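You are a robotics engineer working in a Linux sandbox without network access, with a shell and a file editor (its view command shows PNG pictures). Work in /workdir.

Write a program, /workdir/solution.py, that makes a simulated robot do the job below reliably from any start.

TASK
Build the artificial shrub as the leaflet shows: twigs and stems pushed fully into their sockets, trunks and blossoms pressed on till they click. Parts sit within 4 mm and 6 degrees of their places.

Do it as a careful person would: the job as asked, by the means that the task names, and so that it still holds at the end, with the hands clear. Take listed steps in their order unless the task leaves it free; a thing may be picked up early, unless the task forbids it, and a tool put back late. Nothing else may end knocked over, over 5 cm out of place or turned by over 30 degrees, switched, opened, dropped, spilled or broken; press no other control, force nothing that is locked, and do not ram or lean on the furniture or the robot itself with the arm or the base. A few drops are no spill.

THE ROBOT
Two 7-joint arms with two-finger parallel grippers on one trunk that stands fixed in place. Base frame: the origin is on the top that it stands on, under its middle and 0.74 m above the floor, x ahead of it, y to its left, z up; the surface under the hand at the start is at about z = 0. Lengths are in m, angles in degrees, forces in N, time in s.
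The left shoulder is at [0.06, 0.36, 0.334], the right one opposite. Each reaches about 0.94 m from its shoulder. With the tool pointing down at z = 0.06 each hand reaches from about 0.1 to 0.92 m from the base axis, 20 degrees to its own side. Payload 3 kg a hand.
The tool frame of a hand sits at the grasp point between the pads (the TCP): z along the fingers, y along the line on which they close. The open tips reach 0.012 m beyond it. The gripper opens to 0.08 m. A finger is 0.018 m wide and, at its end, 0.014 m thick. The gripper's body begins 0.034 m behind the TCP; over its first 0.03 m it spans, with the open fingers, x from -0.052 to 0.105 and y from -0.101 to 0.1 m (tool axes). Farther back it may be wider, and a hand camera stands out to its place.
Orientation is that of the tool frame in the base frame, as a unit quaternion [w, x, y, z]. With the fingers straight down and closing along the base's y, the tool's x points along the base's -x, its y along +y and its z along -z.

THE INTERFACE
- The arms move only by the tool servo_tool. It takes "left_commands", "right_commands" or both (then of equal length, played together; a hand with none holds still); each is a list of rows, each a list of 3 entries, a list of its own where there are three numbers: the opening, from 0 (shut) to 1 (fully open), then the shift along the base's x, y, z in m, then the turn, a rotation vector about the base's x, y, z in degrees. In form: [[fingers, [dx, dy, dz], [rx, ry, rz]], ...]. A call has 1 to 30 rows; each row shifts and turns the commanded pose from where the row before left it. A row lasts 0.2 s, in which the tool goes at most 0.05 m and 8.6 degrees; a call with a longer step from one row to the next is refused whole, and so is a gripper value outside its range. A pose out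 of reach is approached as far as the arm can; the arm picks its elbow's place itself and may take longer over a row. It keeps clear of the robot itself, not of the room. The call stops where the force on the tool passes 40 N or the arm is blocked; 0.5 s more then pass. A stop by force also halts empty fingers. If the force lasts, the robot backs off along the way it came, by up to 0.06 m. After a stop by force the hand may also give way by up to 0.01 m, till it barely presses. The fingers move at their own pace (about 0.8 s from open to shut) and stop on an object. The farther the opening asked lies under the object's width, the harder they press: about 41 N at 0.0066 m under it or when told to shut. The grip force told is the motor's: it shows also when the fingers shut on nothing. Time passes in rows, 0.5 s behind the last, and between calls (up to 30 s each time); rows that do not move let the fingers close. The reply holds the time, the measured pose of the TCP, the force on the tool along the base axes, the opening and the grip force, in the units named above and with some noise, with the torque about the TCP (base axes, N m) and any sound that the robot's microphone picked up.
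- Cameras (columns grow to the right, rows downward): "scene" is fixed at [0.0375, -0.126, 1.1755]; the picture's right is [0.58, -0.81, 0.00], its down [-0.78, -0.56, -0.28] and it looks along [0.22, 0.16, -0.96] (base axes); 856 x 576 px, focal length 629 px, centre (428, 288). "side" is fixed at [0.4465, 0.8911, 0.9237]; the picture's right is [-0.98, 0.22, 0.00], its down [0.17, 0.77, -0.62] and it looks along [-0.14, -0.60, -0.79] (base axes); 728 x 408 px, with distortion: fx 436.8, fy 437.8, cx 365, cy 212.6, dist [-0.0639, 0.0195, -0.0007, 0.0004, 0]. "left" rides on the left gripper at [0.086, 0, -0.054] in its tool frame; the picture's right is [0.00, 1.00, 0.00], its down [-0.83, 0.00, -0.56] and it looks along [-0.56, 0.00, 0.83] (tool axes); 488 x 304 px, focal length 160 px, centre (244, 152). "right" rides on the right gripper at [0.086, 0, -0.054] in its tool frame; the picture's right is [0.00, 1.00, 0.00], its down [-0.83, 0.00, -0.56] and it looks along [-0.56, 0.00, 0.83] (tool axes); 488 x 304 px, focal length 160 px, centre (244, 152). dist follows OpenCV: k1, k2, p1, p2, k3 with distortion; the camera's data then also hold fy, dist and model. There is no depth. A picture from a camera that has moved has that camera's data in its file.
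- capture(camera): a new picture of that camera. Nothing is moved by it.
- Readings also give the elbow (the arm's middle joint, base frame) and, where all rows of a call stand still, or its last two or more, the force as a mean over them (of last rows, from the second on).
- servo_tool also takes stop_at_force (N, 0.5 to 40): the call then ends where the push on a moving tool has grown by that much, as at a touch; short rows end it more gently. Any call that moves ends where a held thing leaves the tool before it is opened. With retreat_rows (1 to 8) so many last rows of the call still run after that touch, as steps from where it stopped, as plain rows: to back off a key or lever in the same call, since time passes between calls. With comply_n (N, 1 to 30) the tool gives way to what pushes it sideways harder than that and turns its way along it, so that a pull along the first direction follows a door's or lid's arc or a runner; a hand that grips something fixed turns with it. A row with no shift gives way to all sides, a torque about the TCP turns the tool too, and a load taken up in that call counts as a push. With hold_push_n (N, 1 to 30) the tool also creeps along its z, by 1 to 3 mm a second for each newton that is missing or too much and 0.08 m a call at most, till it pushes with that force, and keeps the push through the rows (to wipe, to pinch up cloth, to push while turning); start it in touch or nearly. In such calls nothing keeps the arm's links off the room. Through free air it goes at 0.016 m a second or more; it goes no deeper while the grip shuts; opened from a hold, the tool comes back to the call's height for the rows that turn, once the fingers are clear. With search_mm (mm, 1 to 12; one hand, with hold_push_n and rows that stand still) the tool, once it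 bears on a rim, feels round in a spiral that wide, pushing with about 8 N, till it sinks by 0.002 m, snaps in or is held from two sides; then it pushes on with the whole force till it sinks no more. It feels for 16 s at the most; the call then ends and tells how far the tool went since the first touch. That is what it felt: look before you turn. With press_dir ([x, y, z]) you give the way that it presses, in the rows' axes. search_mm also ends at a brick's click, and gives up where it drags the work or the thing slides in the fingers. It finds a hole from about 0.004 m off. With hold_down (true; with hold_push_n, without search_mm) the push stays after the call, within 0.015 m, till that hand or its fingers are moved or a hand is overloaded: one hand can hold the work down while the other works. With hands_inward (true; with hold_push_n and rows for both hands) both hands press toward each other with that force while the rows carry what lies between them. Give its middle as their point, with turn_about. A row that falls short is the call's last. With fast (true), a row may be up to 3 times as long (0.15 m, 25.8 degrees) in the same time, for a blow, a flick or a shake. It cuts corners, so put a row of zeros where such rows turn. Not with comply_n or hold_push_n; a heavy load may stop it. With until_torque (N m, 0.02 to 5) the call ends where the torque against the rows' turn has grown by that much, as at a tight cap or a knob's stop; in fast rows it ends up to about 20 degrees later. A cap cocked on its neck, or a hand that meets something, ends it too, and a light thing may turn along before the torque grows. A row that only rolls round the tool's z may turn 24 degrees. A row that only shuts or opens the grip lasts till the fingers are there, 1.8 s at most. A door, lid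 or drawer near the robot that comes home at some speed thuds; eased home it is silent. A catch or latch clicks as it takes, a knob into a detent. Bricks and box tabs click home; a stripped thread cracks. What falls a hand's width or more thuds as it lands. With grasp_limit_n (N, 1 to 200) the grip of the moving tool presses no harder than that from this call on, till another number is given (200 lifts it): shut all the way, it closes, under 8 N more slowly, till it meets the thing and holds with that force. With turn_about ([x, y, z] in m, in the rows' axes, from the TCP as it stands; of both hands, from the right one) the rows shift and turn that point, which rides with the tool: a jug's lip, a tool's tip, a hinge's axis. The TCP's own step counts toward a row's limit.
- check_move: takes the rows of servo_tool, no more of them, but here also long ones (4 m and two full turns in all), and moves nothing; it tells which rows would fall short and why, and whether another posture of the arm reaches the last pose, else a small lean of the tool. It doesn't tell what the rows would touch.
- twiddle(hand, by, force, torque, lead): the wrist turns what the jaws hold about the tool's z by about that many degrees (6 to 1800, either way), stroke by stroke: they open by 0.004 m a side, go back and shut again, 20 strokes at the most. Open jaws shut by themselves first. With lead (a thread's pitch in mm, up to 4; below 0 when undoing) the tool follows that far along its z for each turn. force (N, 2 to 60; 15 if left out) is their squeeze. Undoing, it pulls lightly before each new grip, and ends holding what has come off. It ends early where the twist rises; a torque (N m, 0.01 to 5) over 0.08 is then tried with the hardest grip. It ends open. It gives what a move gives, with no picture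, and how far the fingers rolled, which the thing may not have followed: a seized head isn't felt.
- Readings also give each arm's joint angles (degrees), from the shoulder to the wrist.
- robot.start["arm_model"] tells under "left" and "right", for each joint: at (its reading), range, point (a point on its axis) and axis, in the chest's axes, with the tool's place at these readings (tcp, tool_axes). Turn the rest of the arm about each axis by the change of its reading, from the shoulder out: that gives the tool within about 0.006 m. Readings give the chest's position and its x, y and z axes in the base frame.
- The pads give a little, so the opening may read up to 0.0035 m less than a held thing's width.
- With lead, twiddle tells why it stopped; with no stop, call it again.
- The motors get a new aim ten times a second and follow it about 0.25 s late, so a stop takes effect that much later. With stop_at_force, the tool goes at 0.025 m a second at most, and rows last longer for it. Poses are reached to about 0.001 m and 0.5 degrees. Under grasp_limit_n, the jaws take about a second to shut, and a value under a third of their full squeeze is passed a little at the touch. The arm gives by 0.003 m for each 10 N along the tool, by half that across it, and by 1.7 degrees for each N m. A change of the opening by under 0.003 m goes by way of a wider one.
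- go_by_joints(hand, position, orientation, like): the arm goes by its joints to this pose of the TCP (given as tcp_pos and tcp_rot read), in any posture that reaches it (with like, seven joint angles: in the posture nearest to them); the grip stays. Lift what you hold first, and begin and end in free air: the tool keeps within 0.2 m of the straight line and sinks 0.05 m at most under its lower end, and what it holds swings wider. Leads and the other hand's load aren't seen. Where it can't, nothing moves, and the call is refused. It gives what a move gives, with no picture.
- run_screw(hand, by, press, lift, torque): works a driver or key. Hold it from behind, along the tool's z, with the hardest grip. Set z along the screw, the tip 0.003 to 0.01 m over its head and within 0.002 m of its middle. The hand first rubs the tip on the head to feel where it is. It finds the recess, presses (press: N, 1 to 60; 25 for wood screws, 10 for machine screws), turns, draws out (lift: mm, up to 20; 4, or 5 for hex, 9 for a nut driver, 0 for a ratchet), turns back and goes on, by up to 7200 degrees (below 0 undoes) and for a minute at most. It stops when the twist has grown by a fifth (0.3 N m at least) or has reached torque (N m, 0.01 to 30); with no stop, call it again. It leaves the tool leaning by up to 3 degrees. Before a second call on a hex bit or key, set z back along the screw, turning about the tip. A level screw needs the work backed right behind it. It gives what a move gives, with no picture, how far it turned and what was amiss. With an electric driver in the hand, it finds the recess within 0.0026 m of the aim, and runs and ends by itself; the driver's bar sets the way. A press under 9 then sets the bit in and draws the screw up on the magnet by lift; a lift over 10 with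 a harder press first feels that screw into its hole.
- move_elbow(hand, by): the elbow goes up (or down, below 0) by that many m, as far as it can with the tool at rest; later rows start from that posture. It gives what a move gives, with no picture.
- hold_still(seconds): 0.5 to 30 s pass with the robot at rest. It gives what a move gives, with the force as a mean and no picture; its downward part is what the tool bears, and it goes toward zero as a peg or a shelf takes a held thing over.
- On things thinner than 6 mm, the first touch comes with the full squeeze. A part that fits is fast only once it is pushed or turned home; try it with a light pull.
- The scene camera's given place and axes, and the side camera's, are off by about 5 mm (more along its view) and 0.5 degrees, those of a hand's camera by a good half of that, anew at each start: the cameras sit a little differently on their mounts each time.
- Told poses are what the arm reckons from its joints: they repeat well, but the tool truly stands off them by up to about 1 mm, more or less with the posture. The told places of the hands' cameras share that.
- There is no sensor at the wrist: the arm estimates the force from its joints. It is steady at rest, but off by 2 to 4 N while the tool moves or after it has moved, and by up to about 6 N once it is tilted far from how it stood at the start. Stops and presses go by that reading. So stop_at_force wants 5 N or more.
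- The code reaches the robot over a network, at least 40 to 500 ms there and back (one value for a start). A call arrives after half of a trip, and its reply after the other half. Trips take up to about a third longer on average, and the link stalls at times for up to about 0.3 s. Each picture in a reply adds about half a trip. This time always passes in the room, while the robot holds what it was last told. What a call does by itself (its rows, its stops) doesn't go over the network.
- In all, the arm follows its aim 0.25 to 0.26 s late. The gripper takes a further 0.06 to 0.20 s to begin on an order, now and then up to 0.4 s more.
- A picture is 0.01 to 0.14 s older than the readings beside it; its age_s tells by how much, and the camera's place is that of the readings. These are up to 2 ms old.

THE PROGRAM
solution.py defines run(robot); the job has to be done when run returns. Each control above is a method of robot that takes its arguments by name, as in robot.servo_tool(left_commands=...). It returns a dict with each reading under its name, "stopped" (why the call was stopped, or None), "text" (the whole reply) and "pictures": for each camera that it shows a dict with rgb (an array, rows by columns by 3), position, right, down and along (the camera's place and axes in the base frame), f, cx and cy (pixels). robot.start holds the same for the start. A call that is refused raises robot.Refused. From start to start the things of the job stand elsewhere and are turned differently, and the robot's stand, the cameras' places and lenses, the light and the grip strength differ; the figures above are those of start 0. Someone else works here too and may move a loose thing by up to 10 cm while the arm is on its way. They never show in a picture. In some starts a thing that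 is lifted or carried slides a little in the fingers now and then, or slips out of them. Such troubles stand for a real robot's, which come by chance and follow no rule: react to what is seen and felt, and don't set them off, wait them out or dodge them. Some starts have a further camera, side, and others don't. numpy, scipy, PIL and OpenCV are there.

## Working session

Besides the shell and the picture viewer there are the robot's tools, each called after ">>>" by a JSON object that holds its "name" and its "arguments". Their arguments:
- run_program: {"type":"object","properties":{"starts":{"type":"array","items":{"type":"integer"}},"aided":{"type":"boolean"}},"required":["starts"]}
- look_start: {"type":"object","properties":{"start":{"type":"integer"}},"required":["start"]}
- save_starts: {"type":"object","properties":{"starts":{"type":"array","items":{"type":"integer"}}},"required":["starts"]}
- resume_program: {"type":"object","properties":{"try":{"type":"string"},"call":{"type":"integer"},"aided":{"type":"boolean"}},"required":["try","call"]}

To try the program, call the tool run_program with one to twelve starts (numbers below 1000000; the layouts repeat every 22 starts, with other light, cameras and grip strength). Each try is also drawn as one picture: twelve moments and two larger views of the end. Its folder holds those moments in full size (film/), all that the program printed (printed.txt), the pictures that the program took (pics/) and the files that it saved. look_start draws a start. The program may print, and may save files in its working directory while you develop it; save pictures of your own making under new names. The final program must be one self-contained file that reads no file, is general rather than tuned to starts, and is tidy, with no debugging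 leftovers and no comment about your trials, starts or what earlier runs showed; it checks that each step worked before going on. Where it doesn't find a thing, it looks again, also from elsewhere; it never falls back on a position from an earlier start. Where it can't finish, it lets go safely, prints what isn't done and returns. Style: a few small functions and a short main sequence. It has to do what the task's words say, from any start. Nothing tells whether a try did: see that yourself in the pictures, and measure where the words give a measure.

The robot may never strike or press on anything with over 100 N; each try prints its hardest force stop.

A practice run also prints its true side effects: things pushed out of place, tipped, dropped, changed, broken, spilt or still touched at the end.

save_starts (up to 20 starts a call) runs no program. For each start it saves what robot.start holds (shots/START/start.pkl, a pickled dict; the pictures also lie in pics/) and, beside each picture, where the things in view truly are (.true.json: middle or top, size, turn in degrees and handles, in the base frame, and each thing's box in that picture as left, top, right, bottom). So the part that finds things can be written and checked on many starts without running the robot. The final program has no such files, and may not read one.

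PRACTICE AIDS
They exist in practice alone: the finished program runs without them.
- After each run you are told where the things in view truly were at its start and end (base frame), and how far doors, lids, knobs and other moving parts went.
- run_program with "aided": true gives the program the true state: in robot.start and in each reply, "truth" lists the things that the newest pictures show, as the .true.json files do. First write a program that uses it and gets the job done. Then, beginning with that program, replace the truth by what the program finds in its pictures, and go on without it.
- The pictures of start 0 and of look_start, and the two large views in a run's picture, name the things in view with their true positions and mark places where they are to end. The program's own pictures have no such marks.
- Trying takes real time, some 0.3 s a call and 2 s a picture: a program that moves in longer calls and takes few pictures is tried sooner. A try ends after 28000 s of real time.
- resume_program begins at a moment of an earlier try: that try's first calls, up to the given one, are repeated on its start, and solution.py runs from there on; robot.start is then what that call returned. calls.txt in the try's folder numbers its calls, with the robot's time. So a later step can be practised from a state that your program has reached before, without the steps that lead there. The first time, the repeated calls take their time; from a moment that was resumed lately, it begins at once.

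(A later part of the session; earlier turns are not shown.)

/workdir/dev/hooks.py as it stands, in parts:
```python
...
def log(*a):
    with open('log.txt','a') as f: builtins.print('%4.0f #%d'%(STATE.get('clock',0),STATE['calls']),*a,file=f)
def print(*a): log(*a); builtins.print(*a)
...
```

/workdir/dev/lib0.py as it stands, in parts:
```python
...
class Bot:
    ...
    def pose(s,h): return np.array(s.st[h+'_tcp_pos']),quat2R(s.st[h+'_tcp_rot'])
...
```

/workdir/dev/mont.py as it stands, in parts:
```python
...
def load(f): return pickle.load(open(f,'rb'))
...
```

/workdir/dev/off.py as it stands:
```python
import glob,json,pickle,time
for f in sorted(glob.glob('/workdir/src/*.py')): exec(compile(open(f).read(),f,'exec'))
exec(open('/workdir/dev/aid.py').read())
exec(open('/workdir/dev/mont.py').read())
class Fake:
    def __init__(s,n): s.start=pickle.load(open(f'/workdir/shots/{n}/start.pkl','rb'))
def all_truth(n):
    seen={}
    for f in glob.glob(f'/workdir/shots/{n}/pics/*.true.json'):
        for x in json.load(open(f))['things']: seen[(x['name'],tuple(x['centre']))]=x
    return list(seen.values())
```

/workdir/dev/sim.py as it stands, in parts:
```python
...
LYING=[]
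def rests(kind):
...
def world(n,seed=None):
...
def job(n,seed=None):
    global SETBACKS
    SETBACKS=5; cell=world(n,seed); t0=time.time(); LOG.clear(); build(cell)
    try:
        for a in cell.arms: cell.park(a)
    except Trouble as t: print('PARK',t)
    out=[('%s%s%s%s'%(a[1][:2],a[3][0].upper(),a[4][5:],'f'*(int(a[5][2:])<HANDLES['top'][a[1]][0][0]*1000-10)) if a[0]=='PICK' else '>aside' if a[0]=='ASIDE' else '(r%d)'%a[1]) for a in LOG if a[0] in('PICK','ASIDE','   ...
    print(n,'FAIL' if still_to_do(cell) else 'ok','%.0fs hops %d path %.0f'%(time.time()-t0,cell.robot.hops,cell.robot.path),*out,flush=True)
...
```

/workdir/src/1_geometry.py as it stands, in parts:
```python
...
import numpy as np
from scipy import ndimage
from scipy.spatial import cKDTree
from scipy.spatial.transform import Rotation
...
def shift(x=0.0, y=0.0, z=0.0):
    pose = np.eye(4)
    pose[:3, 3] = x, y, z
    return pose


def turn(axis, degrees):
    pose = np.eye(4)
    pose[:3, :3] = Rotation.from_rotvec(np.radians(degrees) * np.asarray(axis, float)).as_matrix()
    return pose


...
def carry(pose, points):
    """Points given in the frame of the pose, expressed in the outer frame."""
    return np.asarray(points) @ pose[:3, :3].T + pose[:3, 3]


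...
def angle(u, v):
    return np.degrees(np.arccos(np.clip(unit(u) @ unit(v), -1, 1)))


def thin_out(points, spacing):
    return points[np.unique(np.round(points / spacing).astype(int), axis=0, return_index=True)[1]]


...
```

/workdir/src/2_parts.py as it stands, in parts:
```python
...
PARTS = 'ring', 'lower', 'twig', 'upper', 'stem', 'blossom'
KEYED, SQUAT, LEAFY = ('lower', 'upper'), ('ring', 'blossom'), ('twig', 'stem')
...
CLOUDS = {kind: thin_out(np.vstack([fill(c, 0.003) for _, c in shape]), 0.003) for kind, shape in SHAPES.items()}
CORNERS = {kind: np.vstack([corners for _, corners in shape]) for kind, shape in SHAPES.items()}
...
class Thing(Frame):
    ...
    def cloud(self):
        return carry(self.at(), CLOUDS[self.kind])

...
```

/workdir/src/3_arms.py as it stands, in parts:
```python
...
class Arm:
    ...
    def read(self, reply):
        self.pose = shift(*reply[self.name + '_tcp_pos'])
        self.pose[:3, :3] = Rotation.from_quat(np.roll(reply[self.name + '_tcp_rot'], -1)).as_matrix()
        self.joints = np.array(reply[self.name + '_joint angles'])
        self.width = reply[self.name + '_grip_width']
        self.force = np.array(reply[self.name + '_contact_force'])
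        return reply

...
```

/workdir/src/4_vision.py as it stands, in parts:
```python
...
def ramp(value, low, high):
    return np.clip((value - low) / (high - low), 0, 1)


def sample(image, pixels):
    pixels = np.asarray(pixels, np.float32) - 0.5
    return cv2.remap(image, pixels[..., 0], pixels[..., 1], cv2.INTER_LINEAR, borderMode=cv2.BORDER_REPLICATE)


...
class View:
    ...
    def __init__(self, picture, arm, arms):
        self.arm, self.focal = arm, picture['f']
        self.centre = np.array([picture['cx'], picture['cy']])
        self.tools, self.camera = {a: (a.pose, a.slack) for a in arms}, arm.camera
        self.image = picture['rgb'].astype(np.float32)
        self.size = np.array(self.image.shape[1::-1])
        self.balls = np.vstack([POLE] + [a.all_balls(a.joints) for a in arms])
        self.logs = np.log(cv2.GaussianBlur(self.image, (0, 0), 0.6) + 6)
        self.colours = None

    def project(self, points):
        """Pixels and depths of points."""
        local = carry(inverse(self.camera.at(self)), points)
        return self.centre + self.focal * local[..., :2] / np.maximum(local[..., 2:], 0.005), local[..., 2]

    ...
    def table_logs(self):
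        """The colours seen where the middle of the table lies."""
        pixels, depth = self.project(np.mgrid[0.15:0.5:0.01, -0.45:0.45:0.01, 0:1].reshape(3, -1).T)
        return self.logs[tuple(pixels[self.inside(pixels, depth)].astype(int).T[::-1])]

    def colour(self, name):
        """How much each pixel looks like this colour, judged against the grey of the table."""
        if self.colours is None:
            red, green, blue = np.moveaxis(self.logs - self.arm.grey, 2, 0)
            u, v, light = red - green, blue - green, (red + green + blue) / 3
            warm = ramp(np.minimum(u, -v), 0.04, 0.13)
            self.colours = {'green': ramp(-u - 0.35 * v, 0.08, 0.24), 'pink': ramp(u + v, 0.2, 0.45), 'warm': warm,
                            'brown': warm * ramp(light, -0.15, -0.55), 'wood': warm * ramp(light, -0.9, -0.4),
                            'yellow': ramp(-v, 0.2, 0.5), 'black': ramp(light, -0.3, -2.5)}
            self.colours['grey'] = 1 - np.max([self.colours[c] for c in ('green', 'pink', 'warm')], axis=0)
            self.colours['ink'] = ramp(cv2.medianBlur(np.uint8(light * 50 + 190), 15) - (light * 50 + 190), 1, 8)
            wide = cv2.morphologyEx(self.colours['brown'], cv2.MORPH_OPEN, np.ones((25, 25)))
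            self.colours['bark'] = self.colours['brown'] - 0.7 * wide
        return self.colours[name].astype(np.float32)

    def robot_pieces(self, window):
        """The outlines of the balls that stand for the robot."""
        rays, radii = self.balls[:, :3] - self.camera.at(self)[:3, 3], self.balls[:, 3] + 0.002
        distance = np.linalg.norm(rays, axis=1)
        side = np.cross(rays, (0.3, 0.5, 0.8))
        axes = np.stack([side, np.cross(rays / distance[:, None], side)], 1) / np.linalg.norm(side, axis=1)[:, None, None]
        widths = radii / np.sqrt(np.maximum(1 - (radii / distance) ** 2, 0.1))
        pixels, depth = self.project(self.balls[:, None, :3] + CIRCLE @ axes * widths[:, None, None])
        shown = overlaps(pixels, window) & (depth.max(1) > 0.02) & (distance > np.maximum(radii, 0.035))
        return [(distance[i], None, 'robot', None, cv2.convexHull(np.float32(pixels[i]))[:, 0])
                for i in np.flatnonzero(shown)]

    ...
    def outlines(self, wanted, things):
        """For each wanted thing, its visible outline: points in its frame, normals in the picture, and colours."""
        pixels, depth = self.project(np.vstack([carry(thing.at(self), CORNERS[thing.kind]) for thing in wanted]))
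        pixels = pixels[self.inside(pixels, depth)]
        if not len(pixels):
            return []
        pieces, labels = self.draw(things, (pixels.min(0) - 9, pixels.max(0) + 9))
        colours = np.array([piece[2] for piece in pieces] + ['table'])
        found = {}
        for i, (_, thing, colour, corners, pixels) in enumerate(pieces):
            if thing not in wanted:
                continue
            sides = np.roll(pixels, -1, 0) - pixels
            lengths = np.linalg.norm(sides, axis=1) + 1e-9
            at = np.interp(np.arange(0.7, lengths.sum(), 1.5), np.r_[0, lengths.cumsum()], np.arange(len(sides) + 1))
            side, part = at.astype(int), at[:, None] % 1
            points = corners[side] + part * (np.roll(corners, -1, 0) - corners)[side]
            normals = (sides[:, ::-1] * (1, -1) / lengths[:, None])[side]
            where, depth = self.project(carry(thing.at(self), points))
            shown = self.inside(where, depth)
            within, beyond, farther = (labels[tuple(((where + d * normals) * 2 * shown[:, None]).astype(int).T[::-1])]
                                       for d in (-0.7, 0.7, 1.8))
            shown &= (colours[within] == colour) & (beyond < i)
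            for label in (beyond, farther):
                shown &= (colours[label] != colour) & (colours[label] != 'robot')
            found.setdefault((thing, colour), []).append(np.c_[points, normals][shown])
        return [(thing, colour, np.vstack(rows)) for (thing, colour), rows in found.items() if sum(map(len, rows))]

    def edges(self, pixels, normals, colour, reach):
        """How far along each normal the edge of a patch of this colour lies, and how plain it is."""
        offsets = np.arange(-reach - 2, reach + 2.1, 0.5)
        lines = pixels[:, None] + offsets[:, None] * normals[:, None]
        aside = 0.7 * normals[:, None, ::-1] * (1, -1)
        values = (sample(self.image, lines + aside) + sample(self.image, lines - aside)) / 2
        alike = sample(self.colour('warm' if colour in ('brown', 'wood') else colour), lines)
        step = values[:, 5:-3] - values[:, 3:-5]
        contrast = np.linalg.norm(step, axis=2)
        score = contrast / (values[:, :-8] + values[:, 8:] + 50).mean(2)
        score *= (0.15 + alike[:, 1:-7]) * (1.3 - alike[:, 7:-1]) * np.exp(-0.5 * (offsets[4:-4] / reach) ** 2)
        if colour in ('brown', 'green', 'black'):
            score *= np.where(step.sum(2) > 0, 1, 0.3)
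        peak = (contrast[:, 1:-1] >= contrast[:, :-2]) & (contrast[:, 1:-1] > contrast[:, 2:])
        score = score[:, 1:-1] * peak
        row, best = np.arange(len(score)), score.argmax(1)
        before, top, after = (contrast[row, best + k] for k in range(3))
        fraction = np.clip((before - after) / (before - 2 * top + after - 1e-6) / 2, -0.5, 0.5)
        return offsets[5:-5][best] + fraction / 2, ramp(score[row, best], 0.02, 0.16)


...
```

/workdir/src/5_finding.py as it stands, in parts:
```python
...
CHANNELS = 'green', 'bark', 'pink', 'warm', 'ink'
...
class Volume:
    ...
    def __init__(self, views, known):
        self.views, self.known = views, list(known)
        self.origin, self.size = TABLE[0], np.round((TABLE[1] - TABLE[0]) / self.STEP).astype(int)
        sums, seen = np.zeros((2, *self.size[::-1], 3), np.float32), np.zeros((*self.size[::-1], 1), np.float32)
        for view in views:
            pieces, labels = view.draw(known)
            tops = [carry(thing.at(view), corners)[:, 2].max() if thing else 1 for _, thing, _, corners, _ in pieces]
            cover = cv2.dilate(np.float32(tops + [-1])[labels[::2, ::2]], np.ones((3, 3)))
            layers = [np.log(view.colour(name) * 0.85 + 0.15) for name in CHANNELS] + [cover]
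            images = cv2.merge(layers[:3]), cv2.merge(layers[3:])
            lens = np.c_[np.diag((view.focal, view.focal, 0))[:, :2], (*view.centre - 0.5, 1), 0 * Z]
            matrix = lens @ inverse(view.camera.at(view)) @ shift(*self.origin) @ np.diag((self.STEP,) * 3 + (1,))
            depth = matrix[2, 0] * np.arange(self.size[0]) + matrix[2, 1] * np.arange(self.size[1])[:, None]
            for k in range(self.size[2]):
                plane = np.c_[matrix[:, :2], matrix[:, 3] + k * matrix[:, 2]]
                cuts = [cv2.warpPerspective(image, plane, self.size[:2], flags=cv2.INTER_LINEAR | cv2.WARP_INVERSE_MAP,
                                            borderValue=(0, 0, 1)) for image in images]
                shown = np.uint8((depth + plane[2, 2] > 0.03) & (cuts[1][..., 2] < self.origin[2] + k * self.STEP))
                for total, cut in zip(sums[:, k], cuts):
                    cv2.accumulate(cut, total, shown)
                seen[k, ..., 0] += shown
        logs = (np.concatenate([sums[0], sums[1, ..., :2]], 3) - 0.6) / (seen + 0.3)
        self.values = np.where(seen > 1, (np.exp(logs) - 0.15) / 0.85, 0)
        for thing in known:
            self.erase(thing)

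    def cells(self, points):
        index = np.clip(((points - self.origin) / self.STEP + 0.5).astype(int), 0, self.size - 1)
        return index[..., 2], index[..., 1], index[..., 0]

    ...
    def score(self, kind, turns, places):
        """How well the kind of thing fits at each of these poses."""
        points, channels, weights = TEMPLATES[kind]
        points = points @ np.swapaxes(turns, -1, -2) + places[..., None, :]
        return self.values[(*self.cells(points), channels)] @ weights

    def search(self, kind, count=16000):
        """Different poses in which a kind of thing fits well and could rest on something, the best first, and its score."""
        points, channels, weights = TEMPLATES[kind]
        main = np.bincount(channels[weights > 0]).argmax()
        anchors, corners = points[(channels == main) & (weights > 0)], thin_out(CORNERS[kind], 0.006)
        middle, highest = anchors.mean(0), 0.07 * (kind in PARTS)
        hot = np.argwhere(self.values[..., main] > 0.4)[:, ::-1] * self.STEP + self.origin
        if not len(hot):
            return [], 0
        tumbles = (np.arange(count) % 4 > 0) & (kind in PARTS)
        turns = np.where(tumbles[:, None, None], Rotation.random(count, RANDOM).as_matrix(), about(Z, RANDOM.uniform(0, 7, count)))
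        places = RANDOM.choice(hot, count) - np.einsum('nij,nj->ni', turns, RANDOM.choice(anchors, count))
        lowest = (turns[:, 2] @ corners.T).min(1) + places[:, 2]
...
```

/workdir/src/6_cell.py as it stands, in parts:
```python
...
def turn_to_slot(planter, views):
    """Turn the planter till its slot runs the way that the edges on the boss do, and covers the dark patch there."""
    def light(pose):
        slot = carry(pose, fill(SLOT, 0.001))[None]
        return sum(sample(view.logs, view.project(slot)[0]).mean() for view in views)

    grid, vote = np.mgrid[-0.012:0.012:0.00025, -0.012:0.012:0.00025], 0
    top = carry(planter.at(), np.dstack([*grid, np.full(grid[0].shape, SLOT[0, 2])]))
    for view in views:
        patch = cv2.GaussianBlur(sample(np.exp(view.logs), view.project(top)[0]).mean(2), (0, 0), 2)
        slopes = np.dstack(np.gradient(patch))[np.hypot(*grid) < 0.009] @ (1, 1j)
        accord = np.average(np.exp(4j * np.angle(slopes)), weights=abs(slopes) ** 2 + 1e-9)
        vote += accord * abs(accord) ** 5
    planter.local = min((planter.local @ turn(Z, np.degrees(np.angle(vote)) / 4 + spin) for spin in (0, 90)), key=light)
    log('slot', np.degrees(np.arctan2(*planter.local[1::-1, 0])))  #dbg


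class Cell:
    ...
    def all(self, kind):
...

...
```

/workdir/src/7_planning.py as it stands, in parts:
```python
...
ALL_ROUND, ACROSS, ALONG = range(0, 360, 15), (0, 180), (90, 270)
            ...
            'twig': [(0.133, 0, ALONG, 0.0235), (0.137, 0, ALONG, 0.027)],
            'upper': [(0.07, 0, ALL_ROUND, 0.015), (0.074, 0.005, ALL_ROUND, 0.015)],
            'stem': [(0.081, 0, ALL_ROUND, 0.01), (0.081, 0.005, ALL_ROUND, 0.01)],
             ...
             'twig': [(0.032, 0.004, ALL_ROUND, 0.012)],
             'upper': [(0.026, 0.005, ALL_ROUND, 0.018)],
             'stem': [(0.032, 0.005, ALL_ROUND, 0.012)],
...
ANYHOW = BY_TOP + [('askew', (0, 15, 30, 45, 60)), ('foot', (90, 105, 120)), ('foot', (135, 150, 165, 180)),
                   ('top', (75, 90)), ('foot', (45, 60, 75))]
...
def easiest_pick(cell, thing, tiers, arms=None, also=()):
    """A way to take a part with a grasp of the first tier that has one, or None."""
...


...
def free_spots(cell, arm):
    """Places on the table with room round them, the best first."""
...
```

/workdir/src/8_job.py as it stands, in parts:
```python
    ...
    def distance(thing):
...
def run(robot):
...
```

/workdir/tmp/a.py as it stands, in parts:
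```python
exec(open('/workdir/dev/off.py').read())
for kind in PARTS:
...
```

View /workdir/tmp/a.jpg

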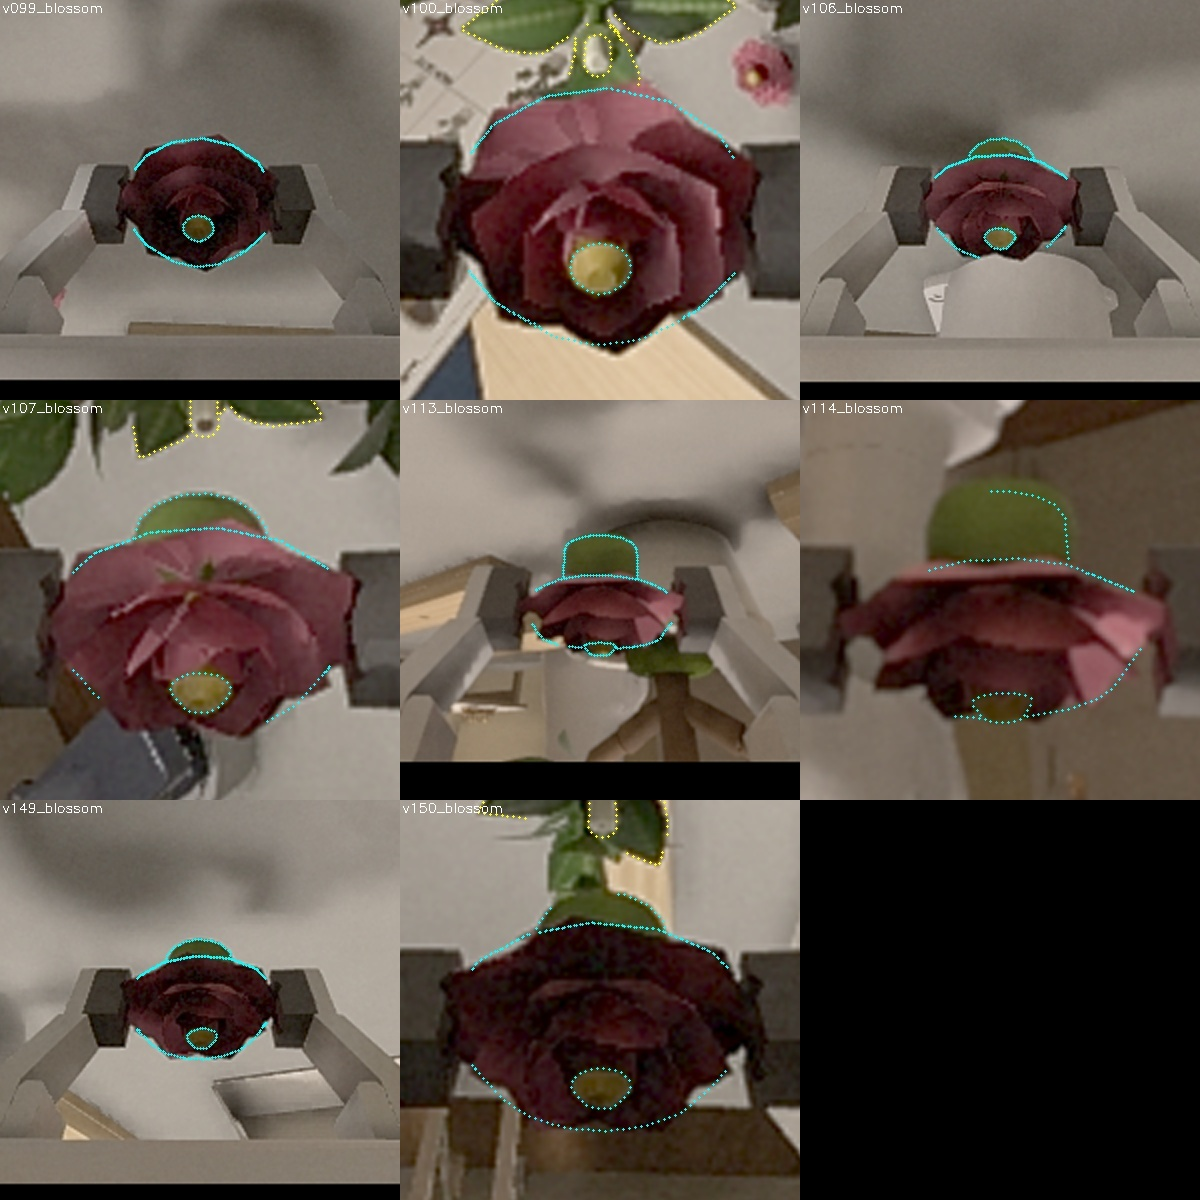

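View /workdir/tmp/b.jpg

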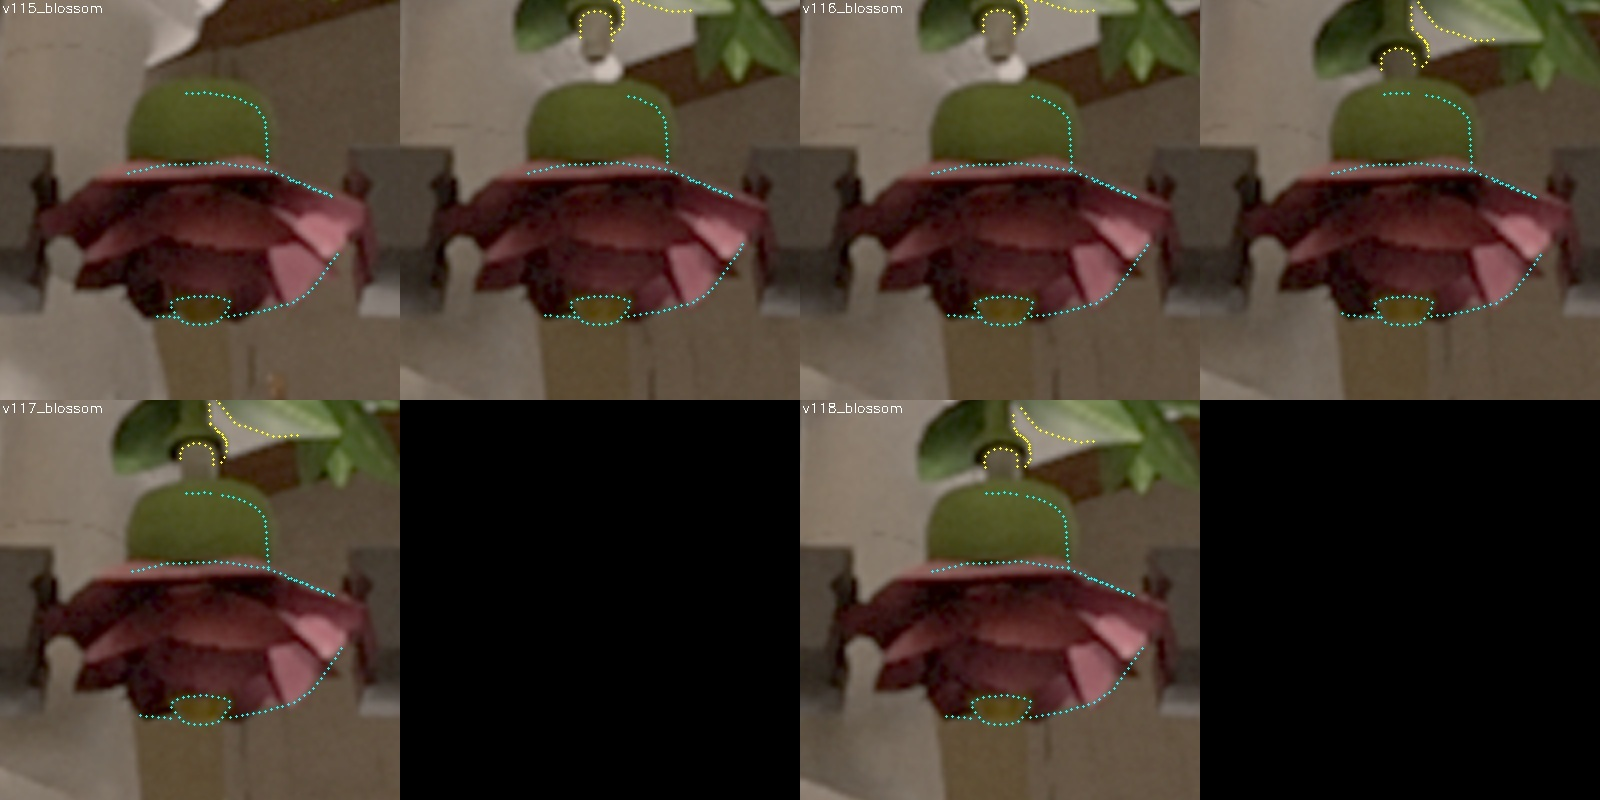

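```bash
cd /workdir; export OMP_NUM_THREADS=1 OPENBLAS_NUM_THREADS=1; python3 - <<'P'
def sub(f,a,b):
    s=open(f).read(); assert s.count(a)==1,(f,a,s.count(a)); open(f,'w').write(s.replace(a,b))
sub('src/4_vision.py',"""        return [(distance[i], None, 'robot', None, cv2.convexHull(np.float32(pixels[i]))[:, 0])
""","""        return [(distance[i], None, 'hand' if distance[i] < 0.14 else 'arm', None, cv2.convexHull(np.float32(pixels[i]))[:, 0])
""")
sub('src/4_vision.py',"(colours[label] != 'robot')","(colours[label] != 'hand')")
sub('src/4_vision.py',"""        self.image = picture['rgb'].astype(np.float32)
""","""        self.image = picture['rgb']
""")
sub('src/4_vision.py',"""        self.logs = np.log(cv2.GaussianBlur(self.image, (0, 0), 0.6) + 6)
        self.colours = None
""","""        self.colours = None

    def logs(self):
        return np.log(cv2.GaussianBlur(np.float32(self.image), (0, 0), 0.6) + 6)
""")
sub('src/4_vision.py',"return self.logs[tuple(","return self.logs()[tuple(")
sub('src/4_vision.py',"np.moveaxis(self.logs - self.arm.grey, 2, 0)","np.moveaxis(self.logs() - self.arm.grey, 2, 0)")
sub('src/4_vision.py',"""            self.colours = {'green': ramp(-u - 0.35 * v, 0.08, 0.24), 'pink': ramp(u + v, 0.2, 0.45), 'warm': warm,
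                            'brown': warm * ramp(light, -0.15, -0.55), 'wood': warm * ramp(light, -0.9, -0.4),
                            'yellow': ramp(-v, 0.2, 0.5), 'black': ramp(light, -0.3, -2.5)}
            self.colours['grey'] = 1 - np.max([self.colours[c] for c in ('green', 'pink', 'warm')], axis=0)
            self.colours['ink'] = ramp(cv2.medianBlur(np.uint8(light * 50 + 190), 15) - (light * 50 + 190), 1, 8)
            wide = cv2.morphologyEx(self.colours['brown'], cv2.MORPH_OPEN, np.ones((25, 25)))
            self.colours['bark'] = self.colours['brown'] - 0.7 * wide
        return self.colours[name].astype(np.float32)
""","""            green, pink, brown = ramp(-u - 0.35 * v, 0.08, 0.24), ramp(u + v, 0.2, 0.45), warm * ramp(light, -0.15, -0.55)
            colours = {'green': green, 'pink': pink, 'warm': warm, 'grey': 1 - np.max([green, pink, warm], axis=0),
                       'bark': brown - 0.7 * cv2.morphologyEx(brown, cv2.MORPH_OPEN, np.ones((25, 25))),
                       'yellow': ramp(-v, 0.2, 0.5), 'black': ramp(light, -0.3, -2.5),
                       'ink': ramp(cv2.medianBlur(np.uint8(light * 50 + 190), 15) - (light * 50 + 190), 1, 8)}
            self.colours = {key: np.uint8(255 * value) for key, value in colours.items()}
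        return self.colours[name] / np.float32(255)
""")
sub('src/4_vision.py',"""    return cv2.remap(image, pixels[..., 0]""","""    return cv2.remap(np.float32(image), pixels[..., 0]""")
sub('src/4_vision.py',"""        values = (sample(self.image, lines + aside) + sample(self.image, lines - aside)) / 2
""","""        values = np.mean(np.split(sample(self.image, np.vstack([lines + aside, lines - aside])), 2), axis=0)
""")
sub('src/6_cell.py',"sample(view.logs, view.project(slot)[0])","sample(view.logs(), view.project(slot)[0])")
sub('src/6_cell.py',"sample(np.exp(view.logs), view","sample(np.exp(view.logs()), view")
sub('src/5_finding.py',"""        logs = (np.concatenate([sums[0], sums[1, ..., :2]], 3) - 0.6) / (seen + 0.3)
        self.values = np.where(seen > 1, (np.exp(logs) - 0.15) / 0.85, 0)
""","""        self.values = np.empty((*self.size[::-1], len(CHANNELS)), np.float16)
        for k, count in enumerate(seen):
            logs = (np.dstack(sums[:, k])[..., :len(CHANNELS)] - 0.6) / (count + 0.3)
            self.values[k] = np.where(count > 1, (np.exp(logs) - 0.15) / 0.85, 0)
""")
sub('src/5_finding.py',"np.zeros((*self.size[::-1], 1), np.float32)","np.zeros((*self.size[::-1], 1), np.uint8)")
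sub('src/5_finding.py',"""        points = points @ np.swapaxes(turns, -1, -2) + places[..., None, :]
        return self.values[(*self.cells(points), channels)] @ weights
""","""        turns = np.broadcast_to(turns, (*places.shape, 3)).reshape(-1, 3, 3)
        batches = zip(*(np.array_split(values, len(turns) // 100 + 1) for values in (turns, places.reshape(-1, 1, 3))))
        return np.concatenate([self.values[(*self.cells(points @ np.swapaxes(r, 1, 2) + p), channels)] @ weights
                               for r, p in batches]).reshape(places.shape[:-1])
""")
sub('src/5_finding.py',"corners = points[(channels == main) & (weights > 0)], thin_out(CORNERS[kind], 0.006)","corners = points[(channels == main) & (weights > 0)], CORNERS[kind][ConvexHull(CORNERS[kind]).vertices]")
sub('src/1_geometry.py',"from scipy import ndimage\nfrom scipy.spatial import cKDTree","from scipy.spatial import ConvexHull, cKDTree")
P
grep -n "ndimage\|'wood'\|'brown'" src/*.py | cut -c1-140; python3 - <<'P'
import subprocess,resource,time
t=time.time(); r=subprocess.run('python3 dev/f2.py 036_start44/sv01 036_start50/sv01| tail -3',shell=True,capture_output=True,text=True); print(r.stdout[-900:],r.stderr[-1500:]); print('peak MB',resource.getrusage(resource.RUSAGE_CHILDREN).ru_maxrss/1024,time.time()-t)
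P
```

```text
src/2_parts.py:11:            (('brown', tube(-35, 6.7, 0, 7.85, mouth)), ('black', tube(0, 4.3, 0.05, 4.3, mouth)))]
src/2_parts.py:25:    'planter': [('grey', tube(0, 55, 66, 67, sides=32)), ('brown', tube(68.5, 61, 68.6, 61, sides=32)),
src/2_parts.py:30:    + lathe('brown', (22, 11.9), (31, 10.4), (81, 9.6), (86, 11.4), (106, 11.3)) + sockets(TWIG_MOUTHS),
src/2_parts.py:32:    + lathe('brown', (16, 10.3), (22, 9.1), (55, 7.8), (79.7, 7.6)) + sockets(STEM_MOUTHS[:2]),
src/2_parts.py:33:    'twig': lathe('brown', *SHAFT, (112, 2.7)) + leaves(0, 54, 38.7, 77.2, 24.3, 4.9)
src/2_parts.py:40:    'twig block': [('wood', box((x, x + 40), (-25, 25), (0, 26))) for x in range(-160, 160, 40)],
src/2_parts.py:41:    'stem block': [('wood', box((x, x + 46), (-25, 25), (0, 26))) for x in range(-115, 115, 46)],
src/2_parts.py:42:    'trunk block': [('wood', box((x, x + 34), (-35, 35), (0, 30))) for x in range(-85, 85, 34)],
src/4_vision.py:130:        alike = sample(self.colour('warm' if colour in ('brown', 'wood') else colour), lines)
src/4_vision.py:135:        if colour in ('brown', 'green', 'black'):
src/5_finding.py:15:    channel_of = {'green': 0, 'brown': 3 if kind == 'planter' else 1, 'pink': 2, 'wood': 3, 'ink': 4}
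 follows:

center point   -0.105 -0.02633    0.124

facet p29 p354 p0 distance=    0
facet p25 p354 p0 distance=    0
facet p25 p29 p0 distance= -0.1
facet p25 p29 p354 distance= -4.2e-17

These points either have a maximum or minimum x-coordinate, or
they maximize the determinant for k coordinates.  Trial points
are first selected from points that maximize a coordinate.

The min and max coordinates for each dimension are:
  0:     -0.21      0.21  difference= 0.42
  1:   -0.0965    0.0532  difference= 0.1497
  2:         0    0.2646  difference= 0.2646

If the input should be full dimensional, you have several options that
may determine an initial simplex:
  - use 'QJ'  to joggle the input and make it full dimensional
  - use 'QbB' to scale the points to the unit cube
  - use 'QR0' to randomly rotate the input for different maximum points
  - use 'Qs'  to search all points for the initial simplex
  - use 'En'  to specify a maximum roundoff error less than 3.7e-16.
  - trace execution with 'T3' to see the determinant for each point.

If the input is lower dimensional:
  - use 'QJ' to joggle the input and make it full dimensional
  - use 'Qbk:0Bk:0' to delete coordinate k from the input.  You should
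    pick the coordinate with the least range.  The hull will have the
    correct topology.
  - determine the flat containing the points, rotate the points
    into a coordinate plane, and delete the other coordinates.
  - add one or more points to make the input full dimensional.


peak MB 268.97265625 32.27034091949463
```

```bash
cd /workdir; export OMP_NUM_THREADS=1 OPENBLAS_NUM_THREADS=1; python3 - <<'P'
def sub(f,a,b):
    s=open(f).read(); assert s.count(a)==1,(f,a,s.count(a)); open(f,'w').write(s.replace(a,b))
sub('src/5_finding.py',"anchors, corners = points[(channels == main) & (weights > 0)], CORNERS[kind][ConvexHull(CORNERS[kind]).vertices]","""anchors = points[(channels == main) & (weights > 0)]
        corners = thin_out(CORNERS[kind][ConvexHull(CORNERS[kind], qhull_options='QJ').vertices], 0.004)""")
P
python3 - <<'P'
import subprocess,resource,time
t=time.time(); r=subprocess.run('python3 dev/f2.py 036_start44/sv01 036_start50/sv01| tail -3',shell=True,capture_output=True,text=True); print(r.stdout[-900:],r.stderr[-1500:]); print('peak MB',resource.getrusage(resource.RUSAGE_CHILDREN).ru_maxrss/1024,time.time()-t)
P
python3 - <<'P'
exec(open('/workdir/dev/off.py').read())
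import pickle
for d in ('033_start42','033_start26','033_start38'):
    try: G=pickle.load(open(f'runs/{d}/gt.pkl','rb'))
    except Exception as e: print(e); continue
    print(d,type(G))
    for g in (G.items() if isinstance(G,dict) else G):
        print('  ',str(g)[:60].replace('\n',' ')) if 0 else 0
cat=open('dev/gt.py').read(); print(cat)
P
```

```text
036_start44/sv01 30s 13 true, 0 lying; missing [];
036_start50/sv01 42s 13 true, 1 lying; missing [];
 
peak MB 393.2109375 79.21923756599426
033_start42 <class 'list'>
033_start26 <class 'list'>
033_start38 <class 'list'>
# true full poses for survey dumps, from the true centre and tilt plus an edge fit -> runs/X/gt.pkl
exec(open('/workdir/dev/sv.py').read())
import sys
for run in sys.argv[1:]:
    c=load_sv('/workdir/runs/%s/sv02.pkl'%run); c3=load_sv('/workdir/runs/%s/sv03.pkl'%run)
    for v in c3.views: v.arm=c.arms[v.arm.name=='right']; v.camera=v.arm.camera; v.tools={c.arms[a.name=='right']:p for a,p in v.tools.items()}
    c.views+=c3.views; c.things=[t for t in c.things if t.kind not in PARTS]; c.find('leaflet'); V=Volume(c.views,c.things); V1=Volume(c.views[:16],c.things); new=[]
    for t in truths(c):
        k=KIND2[t['name']]
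        if k not in PARTS or t['centre'][2]<0: continue
        P=np.array([shift(*t['centre'])@turn(Z,h)@turn(Y,t['tilt'])@turn(Z,s)@shift(z=-HEIGHT[k]/2) for h in range(0,360,5) for s in range(0,180,10)])
        sc=V.score(k,P[:,:3,:3],P[:,:3,3]); th=Thing(k,P[sc.argmax()]); th.c=P[np.argsort(-sc)[:40:5]]; th.t=t; new.append(th)
    c.things+=new
    for th in new:
        sh=settle(nearest(c.views,th,8),th,c.things,th.c if th.t['tilt']>10 else (),enough=1); e=th.at()[:3,3]+th.at()[:3,2]*HEIGHT[th.kind]/2-th.t['centre']
        builtins.print(run,th.kind,th.t['centre'],'tilt %d/%.0f'%(th.t['tilt'],angle(th.at()[:3,2],Z)),'err %.1f'%(1000*np.linalg.norm(e)),'share %.2f'%sh,'vol %.2f'%V1.score(th.kind,th.local[:3,:3],th.local[:3,3]))
    pickle.dump([(t.kind,t.local) for t in c.things],open('/workdir/runs/%s/gt.pkl'%run,'wb'))
    ims=[]
    for th in new:
        if th.t['tilt']>10 or th.t['centre'][2]>.02 and th.kind=='ring':
            ims+=[overlay2(v,[th],c.things,th.cloud().mean(0),40,3) for v in nearest(c.views,th,1)]
    mont(ims,8,'/workdir/tmp/gt_%s.jpg'%run)
```

```bash
cd /workdir; export OMP_NUM_THREADS=1 OPENBLAS_NUM_THREADS=1; cat > dev/ly.py <<'P'
# graspability of resting poses on a free table: python3 dev/ly.py kinds
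import sys
src=open('/workdir/dev/sim.py').read().split("if __name__")[0]; exec(src)
real={}
for d in ('033_start42','033_start26','033_start38'):
    for k,p in pickle.load(open(f'/workdir/runs/{d}/gt.pkl','rb')):
        if k in PARTS and p[2,2]<.95 and carry(p,CORNERS[k])[:,2].min()<.004: real.setdefault(k,[]).append(p)
for k in sys.argv[1:]:
    R=[shift(*-carry(p,CLOUDS[k].mean(0))[:2])@p for p in real.get(k,[])]; n=len(R); seen=[]
    for p in rests(k):
        if all(np.linalg.norm(np.abs(p[2,:3])-np.abs(q[2,:3]))>.15 and True for q in seen) and (k not in SQUAT or all(abs(p[2,2]-q[2,2])>.1 for q in seen)): seen.append(p)
    for i,p in enumerate(R+seen):
        cell=world(4); cell.things=cell.all('planter'); out=[]
        for (x,y),h in itertools.product(((.42,.25),(.2,-.15)),range(0,360,90)):
            t=Thing(k,shift(x,y)@turn(Z,h)@p); cell.things=cell.all('planter')+[t]; pk=easiest_pick(cell,t,ANYHOW)
            out.append('-' if not pk else '%.0f/%.0f'%(pk.grasp.pose[2,3]*1000,angle(pk.grasp.pose[:3,2],-Z)))
        print(k,'real' if i<n else 'model','up in part',p[2,:3].round(2),'z0 %.0f low %.0f'%(p[2,3]*1000,carry(p,CORNERS[k])[:,2].min()*1000),*out,flush=True)
P
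python3 dev/ly.py upper lower
```

```text
upper real up in part [ 0.02  1.   -0.08] z0 13 low -0 - - - - - - - -
upper real up in part [-0.01  0.91  0.42] z0 3 low -0 70/15 70/0 70/15 70/15 70/45 78/30 78/30 70/30
upper model up in part [ 0.03  1.   -0.04] z0 11 low 0 - - - - - - - -
upper model up in part [0.85 0.   0.53] z0 6 low 0 70/15 70/0 70/15 70/0 70/30 70/30 70/15 70/0
upper model up in part [ 0.77 -0.15 -0.62] z0 55 low 0 24/120 26/90 26/90 25/105 24/120 24/120 25/105 25/105
upper model up in part [-0.  0. -1.] z0 80 low 0 24/120 24/120 24/120 24/120 21/165 21/165 21/165 21/180
lower real up in part [0.43 0.85 0.31] z0 6 low -0 95/15 95/15 95/15 95/15 95/45 95/60 95/15 95/75
lower real up in part [-0.9   0.03 -0.44] z0 57 low -0 23/120 25/90 25/90 23/120 24/105 24/105 23/120 24/105
lower real up in part [-0.43  0.85  0.31] z0 5 low -1 95/30 95/30 95/60 95/30 24/105 95/75 95/45 95/75
lower model up in part [0.   0.93 0.36] z0 4 low 0 95/15 95/15 95/15 95/30 97/60 97/30 97/45 95/45
lower model up in part [0.83 0.   0.56] z0 5 low 0 97/15 97/0 97/15 97/0 97/15 97/30 97/15 97/15
lower model up in part [ 0.91  0.01 -0.42] z0 55 low 0 23/120 25/90 25/90 23/120 23/120 24/105 25/90 23/120
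lower model up in part [0.44 0.85 0.3 ] z0 6 low 0 95/30 95/30 95/30 95/30 95/60 95/30 97/60 95/45
lower model up in part [0.17 0.92 0.34] z0 5 low 0 95/15 95/15 95/15 95/45 97/60 95/45 97/30 95/45
lower model up in part [-0.88  0.18 -0.43] z0 56 low 0 25/90 24/105 23/120 24/105 24/105 23/120 23/120 24/105
lower model up in part [-0.83  0.37 -0.42] z0 55 low 0 25/90 25/90 23/120 23/120 24/105 23/120 23/120 24/105
lower model up in part [-0.05  0.62 -0.78] z0 90 low 0 23/120 25/90 23/120 23/120 23/120 24/105 24/105 25/90
lower model up in part [-0.  0. -1.] z0 106 low 0 23/120 23/120 24/105 23/120 23/120 23/120 23/120 23/120
lower model up in part [ 0.    0.79 -0.62] z0 79 low 0 24/105 25/90 23/120 23/120 23/120 25/90 24/105 25/90
```

```bash
cd /workdir; export OMP_NUM_THREADS=1 OPENBLAS_NUM_THREADS=1; python3 - <<'P'
def sub(f,a,b):
    s=open(f).read(); assert s.count(a)==1,(f,a,s.count(a)); open(f,'w').write(s.replace(a,b))
sub('src/7_planning.py',"""'upper': [(0.07, 0, ALL_ROUND, 0.015), (0.074, 0.005, ALL_ROUND, 0.015)],""","""'upper': [(0.07, 0, ALL_ROUND, 0.015), (0.074, 0.005, ALL_ROUND, 0.015), (0.072, 0.008, ALONG, 0.015)],""")
sub('src/7_planning.py',"""'upper': [(0.026, 0.005, ALL_ROUND, 0.018)],""","""'upper': [(0.004, 0.005, ALONG, 0.013), (0.004, 0.005, ACROSS, 0.008), (0.026, 0.005, ALL_ROUND, 0.018)],""")
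P
python3 dev/ly.py upper twig stem blossom ring
```

```text
upper real up in part [ 0.02  1.   -0.08] z0 13 low -0 4/90 4/90 4/90 3/105 72/90 3/105 4/90 74/75
upper real up in part [-0.01  0.91  0.42] z0 3 low -0 70/15 70/0 70/15 70/15 70/45 78/30 78/30 70/30
upper model up in part [ 0.03  1.   -0.04] z0 11 low 0 4/90 4/90 4/90 3/105 72/90 4/90 4/90 74/75
upper model up in part [0.85 0.   0.53] z0 6 low 0 70/15 70/0 70/15 70/0 70/30 70/30 70/15 70/0
upper model up in part [ 0.77 -0.15 -0.62] z0 55 low 0 3/105 4/90 4/90 3/105 4/90 24/120 3/105 4/90
upper model up in part [-0.  0. -1.] z0 80 low 0 3/105 3/105 3/105 3/105 -1/180 -1/165 -1/180 -1/165
twig real up in part [0.62 0.74 0.27] z0 3 low -1 133/60 133/60 133/60 133/60 - - 133/60 133/75
twig real up in part [0.31 0.89 0.33] z0 3 low -0 137/45 133/15 137/30 133/0 137/45 133/75 137/30 -
twig real up in part [0.31 0.78 0.55] z0 3 low -0 137/45 133/0 133/15 133/0 137/30 133/60 133/0 137/30
twig real up in part [-0.62  0.74  0.26] z0 4 low 0 133/60 133/60 32/90 133/60 133/60 133/90 32/90 133/90
twig real up in part [-0.63  0.74  0.26] z0 5 low 0 133/60 32/90 133/60 133/60 33/75 133/75 - 133/60
twig real up in part [-0.21  0.92  0.33] z0 3 low -1 133/0 133/15 133/0 133/0 133/0 133/60 137/45 133/90
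twig real up in part [0.23 0.97 0.07] z0 30 low -2 133/60 137/30 137/30 133/15 133/60 30/120 133/60 32/90
twig real up in part [0.62 0.74 0.26] z0 3 low -1 137/90 133/60 133/60 133/60 133/60 33/75 137/90 133/60
twig model up in part [0.62 0.74 0.26] z0 4 low 0 137/45 137/45 137/45 137/45 133/60 33/75 133/90 137/45
twig model up in part [-0.72  0.69 -0.02] z0 29 low 0 32/90 32/90 30/120 30/120 32/90 31/105 30/120 32/90
twig model up in part [0.   0.94 0.34] z0 4 low 0 133/0 137/30 133/0 137/30 133/75 137/45 137/45 137/45
twig model up in part [0.91 0.   0.41] z0 3 low 0 32/90 31/105 31/105 32/90 - - 32/90 33/75
twig model up in part [ 0.    0.98 -0.19] z0 58 low 0 137/45 133/60 137/45 30/120 32/90 32/90 31/105 31/105
twig model up in part [ 0.    0.49 -0.87] z0 134 low 0 30/120 30/120 30/120 30/120 30/120 31/105 31/105 30/120
twig model up in part [-0.  0. -1.] z0 153 low 0 30/120 31/105 30/120 31/105 30/120 30/120 30/120 31/105
twig model up in part [-1.    0.   -0.03] z0 41 low 0 32/90 30/120 31/105 30/120 31/105 32/90 32/90 32/90
stem real up in part [0.65 0.69 0.32] z0 3 low -0 81/15 81/15 81/15 81/45 84/60 81/30 85/45 81/45
stem real up in part [0.53 0.55 0.64] z0 3 low 0 81/0 81/15 81/0 81/0 81/30 81/0 81/15 81/0
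stem real up in part [0.66 0.7  0.29] z0 4 low -1 81/15 81/15 81/15 81/15 84/60 85/45 81/45 81/15
stem real up in part [-0.65  0.69  0.31] z0 2 low -2 81/15 81/15 81/15 81/15 81/45 81/45 85/45 85/45
stem model up in part [0.64 0.7  0.32] z0 4 low 0 81/15 81/15 81/15 81/15 81/45 86/15 81/75 81/30
stem model up in part [ 0.62  0.   -0.79] z0 71 low 0 30/120 30/120 31/105 30/120 30/120 30/120 30/120 31/105
stem model up in part [-0.54  0.5  -0.67] z0 62 low 0 31/105 31/105 30/120 30/120 32/90 32/90 30/120 30/120
stem model up in part [ 0.   -0.58 -0.81] z0 74 low 0 31/105 30/120 30/120 31/105 30/120 30/120 30/120 30/120
stem model up in part [0.   0.9  0.43] z0 3 low 0 81/0 81/15 81/0 81/15 81/45 81/15 81/30 81/30
stem model up in part [0.89 0.   0.46] z0 3 low 0 86/15 81/0 86/15 81/0 81/0 81/45 86/15 85/30
stem model up in part [-0.  0. -1.] z0 88 low 0 31/105 30/120 30/120 30/120 31/105 31/105 31/105 31/105
blossom real up in part [-0.38  0.72  0.59] z0 9 low -0 19/15 19/0 19/0 19/0 19/15 19/45 19/45 19/45
blossom real up in part [0.81 0.14 0.57] z0 12 low 2 19/15 19/0 19/0 19/0 19/15 19/45 19/45 19/30
blossom model up in part [-0.83  0.16  0.54] z0 10 low 0 19/15 19/15 19/30 19/15 19/60 19/45 19/15 19/60
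blossom model up in part [-0.28  0.06 -0.96] z0 28 low 0 -1/120 -1/120 -1/120 -1/120 -0/105 -3/165 -1/120 -1/120
ring model up in part [0.83 0.55 0.11] z0 27 low 0 18/30 18/30 18/30 18/30 18/60 18/30 18/75 18/60
ring model up in part [-0. -0. -1.] z0 14 low 0 - - - - - - - -
```

```bash
cd /workdir; export OMP_NUM_THREADS=1 OPENBLAS_NUM_THREADS=1; cat > tmp/t1.py <<'P'
import sys
src=open('/workdir/dev/sim.py').read().split("if __name__")[0]; exec(src)
LYING[:]=['twig']
_a=aside_plans
def aside_plans(cell,arm):
    n=len(list(itertools.islice(_a(cell,arm),12))); print('spots',len(free_spots(cell,arm)),'plans',n,arm.name,arm.load.kind)
    if not n:
        im=np.full((800,1500,3),255,np.uint8); px=lambda p:(int(750-p[1]*1000),int(750-p[0]*1000))
        for t in cell.things:
            for p in t.cloud()[::3]: cv2.circle(im,px(p),1,(0,0,0),-1)
        for s in free_spots(cell,arm): cv2.circle(im,px(s),5,(0,0,255),-1)
        cv2.imwrite('tmp/a.jpg',im); sys.exit()
    return _a(cell,arm)
job(11)
P
python3 tmp/t1.py
```

```text
spots 30 plans 10 right twig
spots 30 plans 4 right twig
spots 30 plans 0 right stem
```

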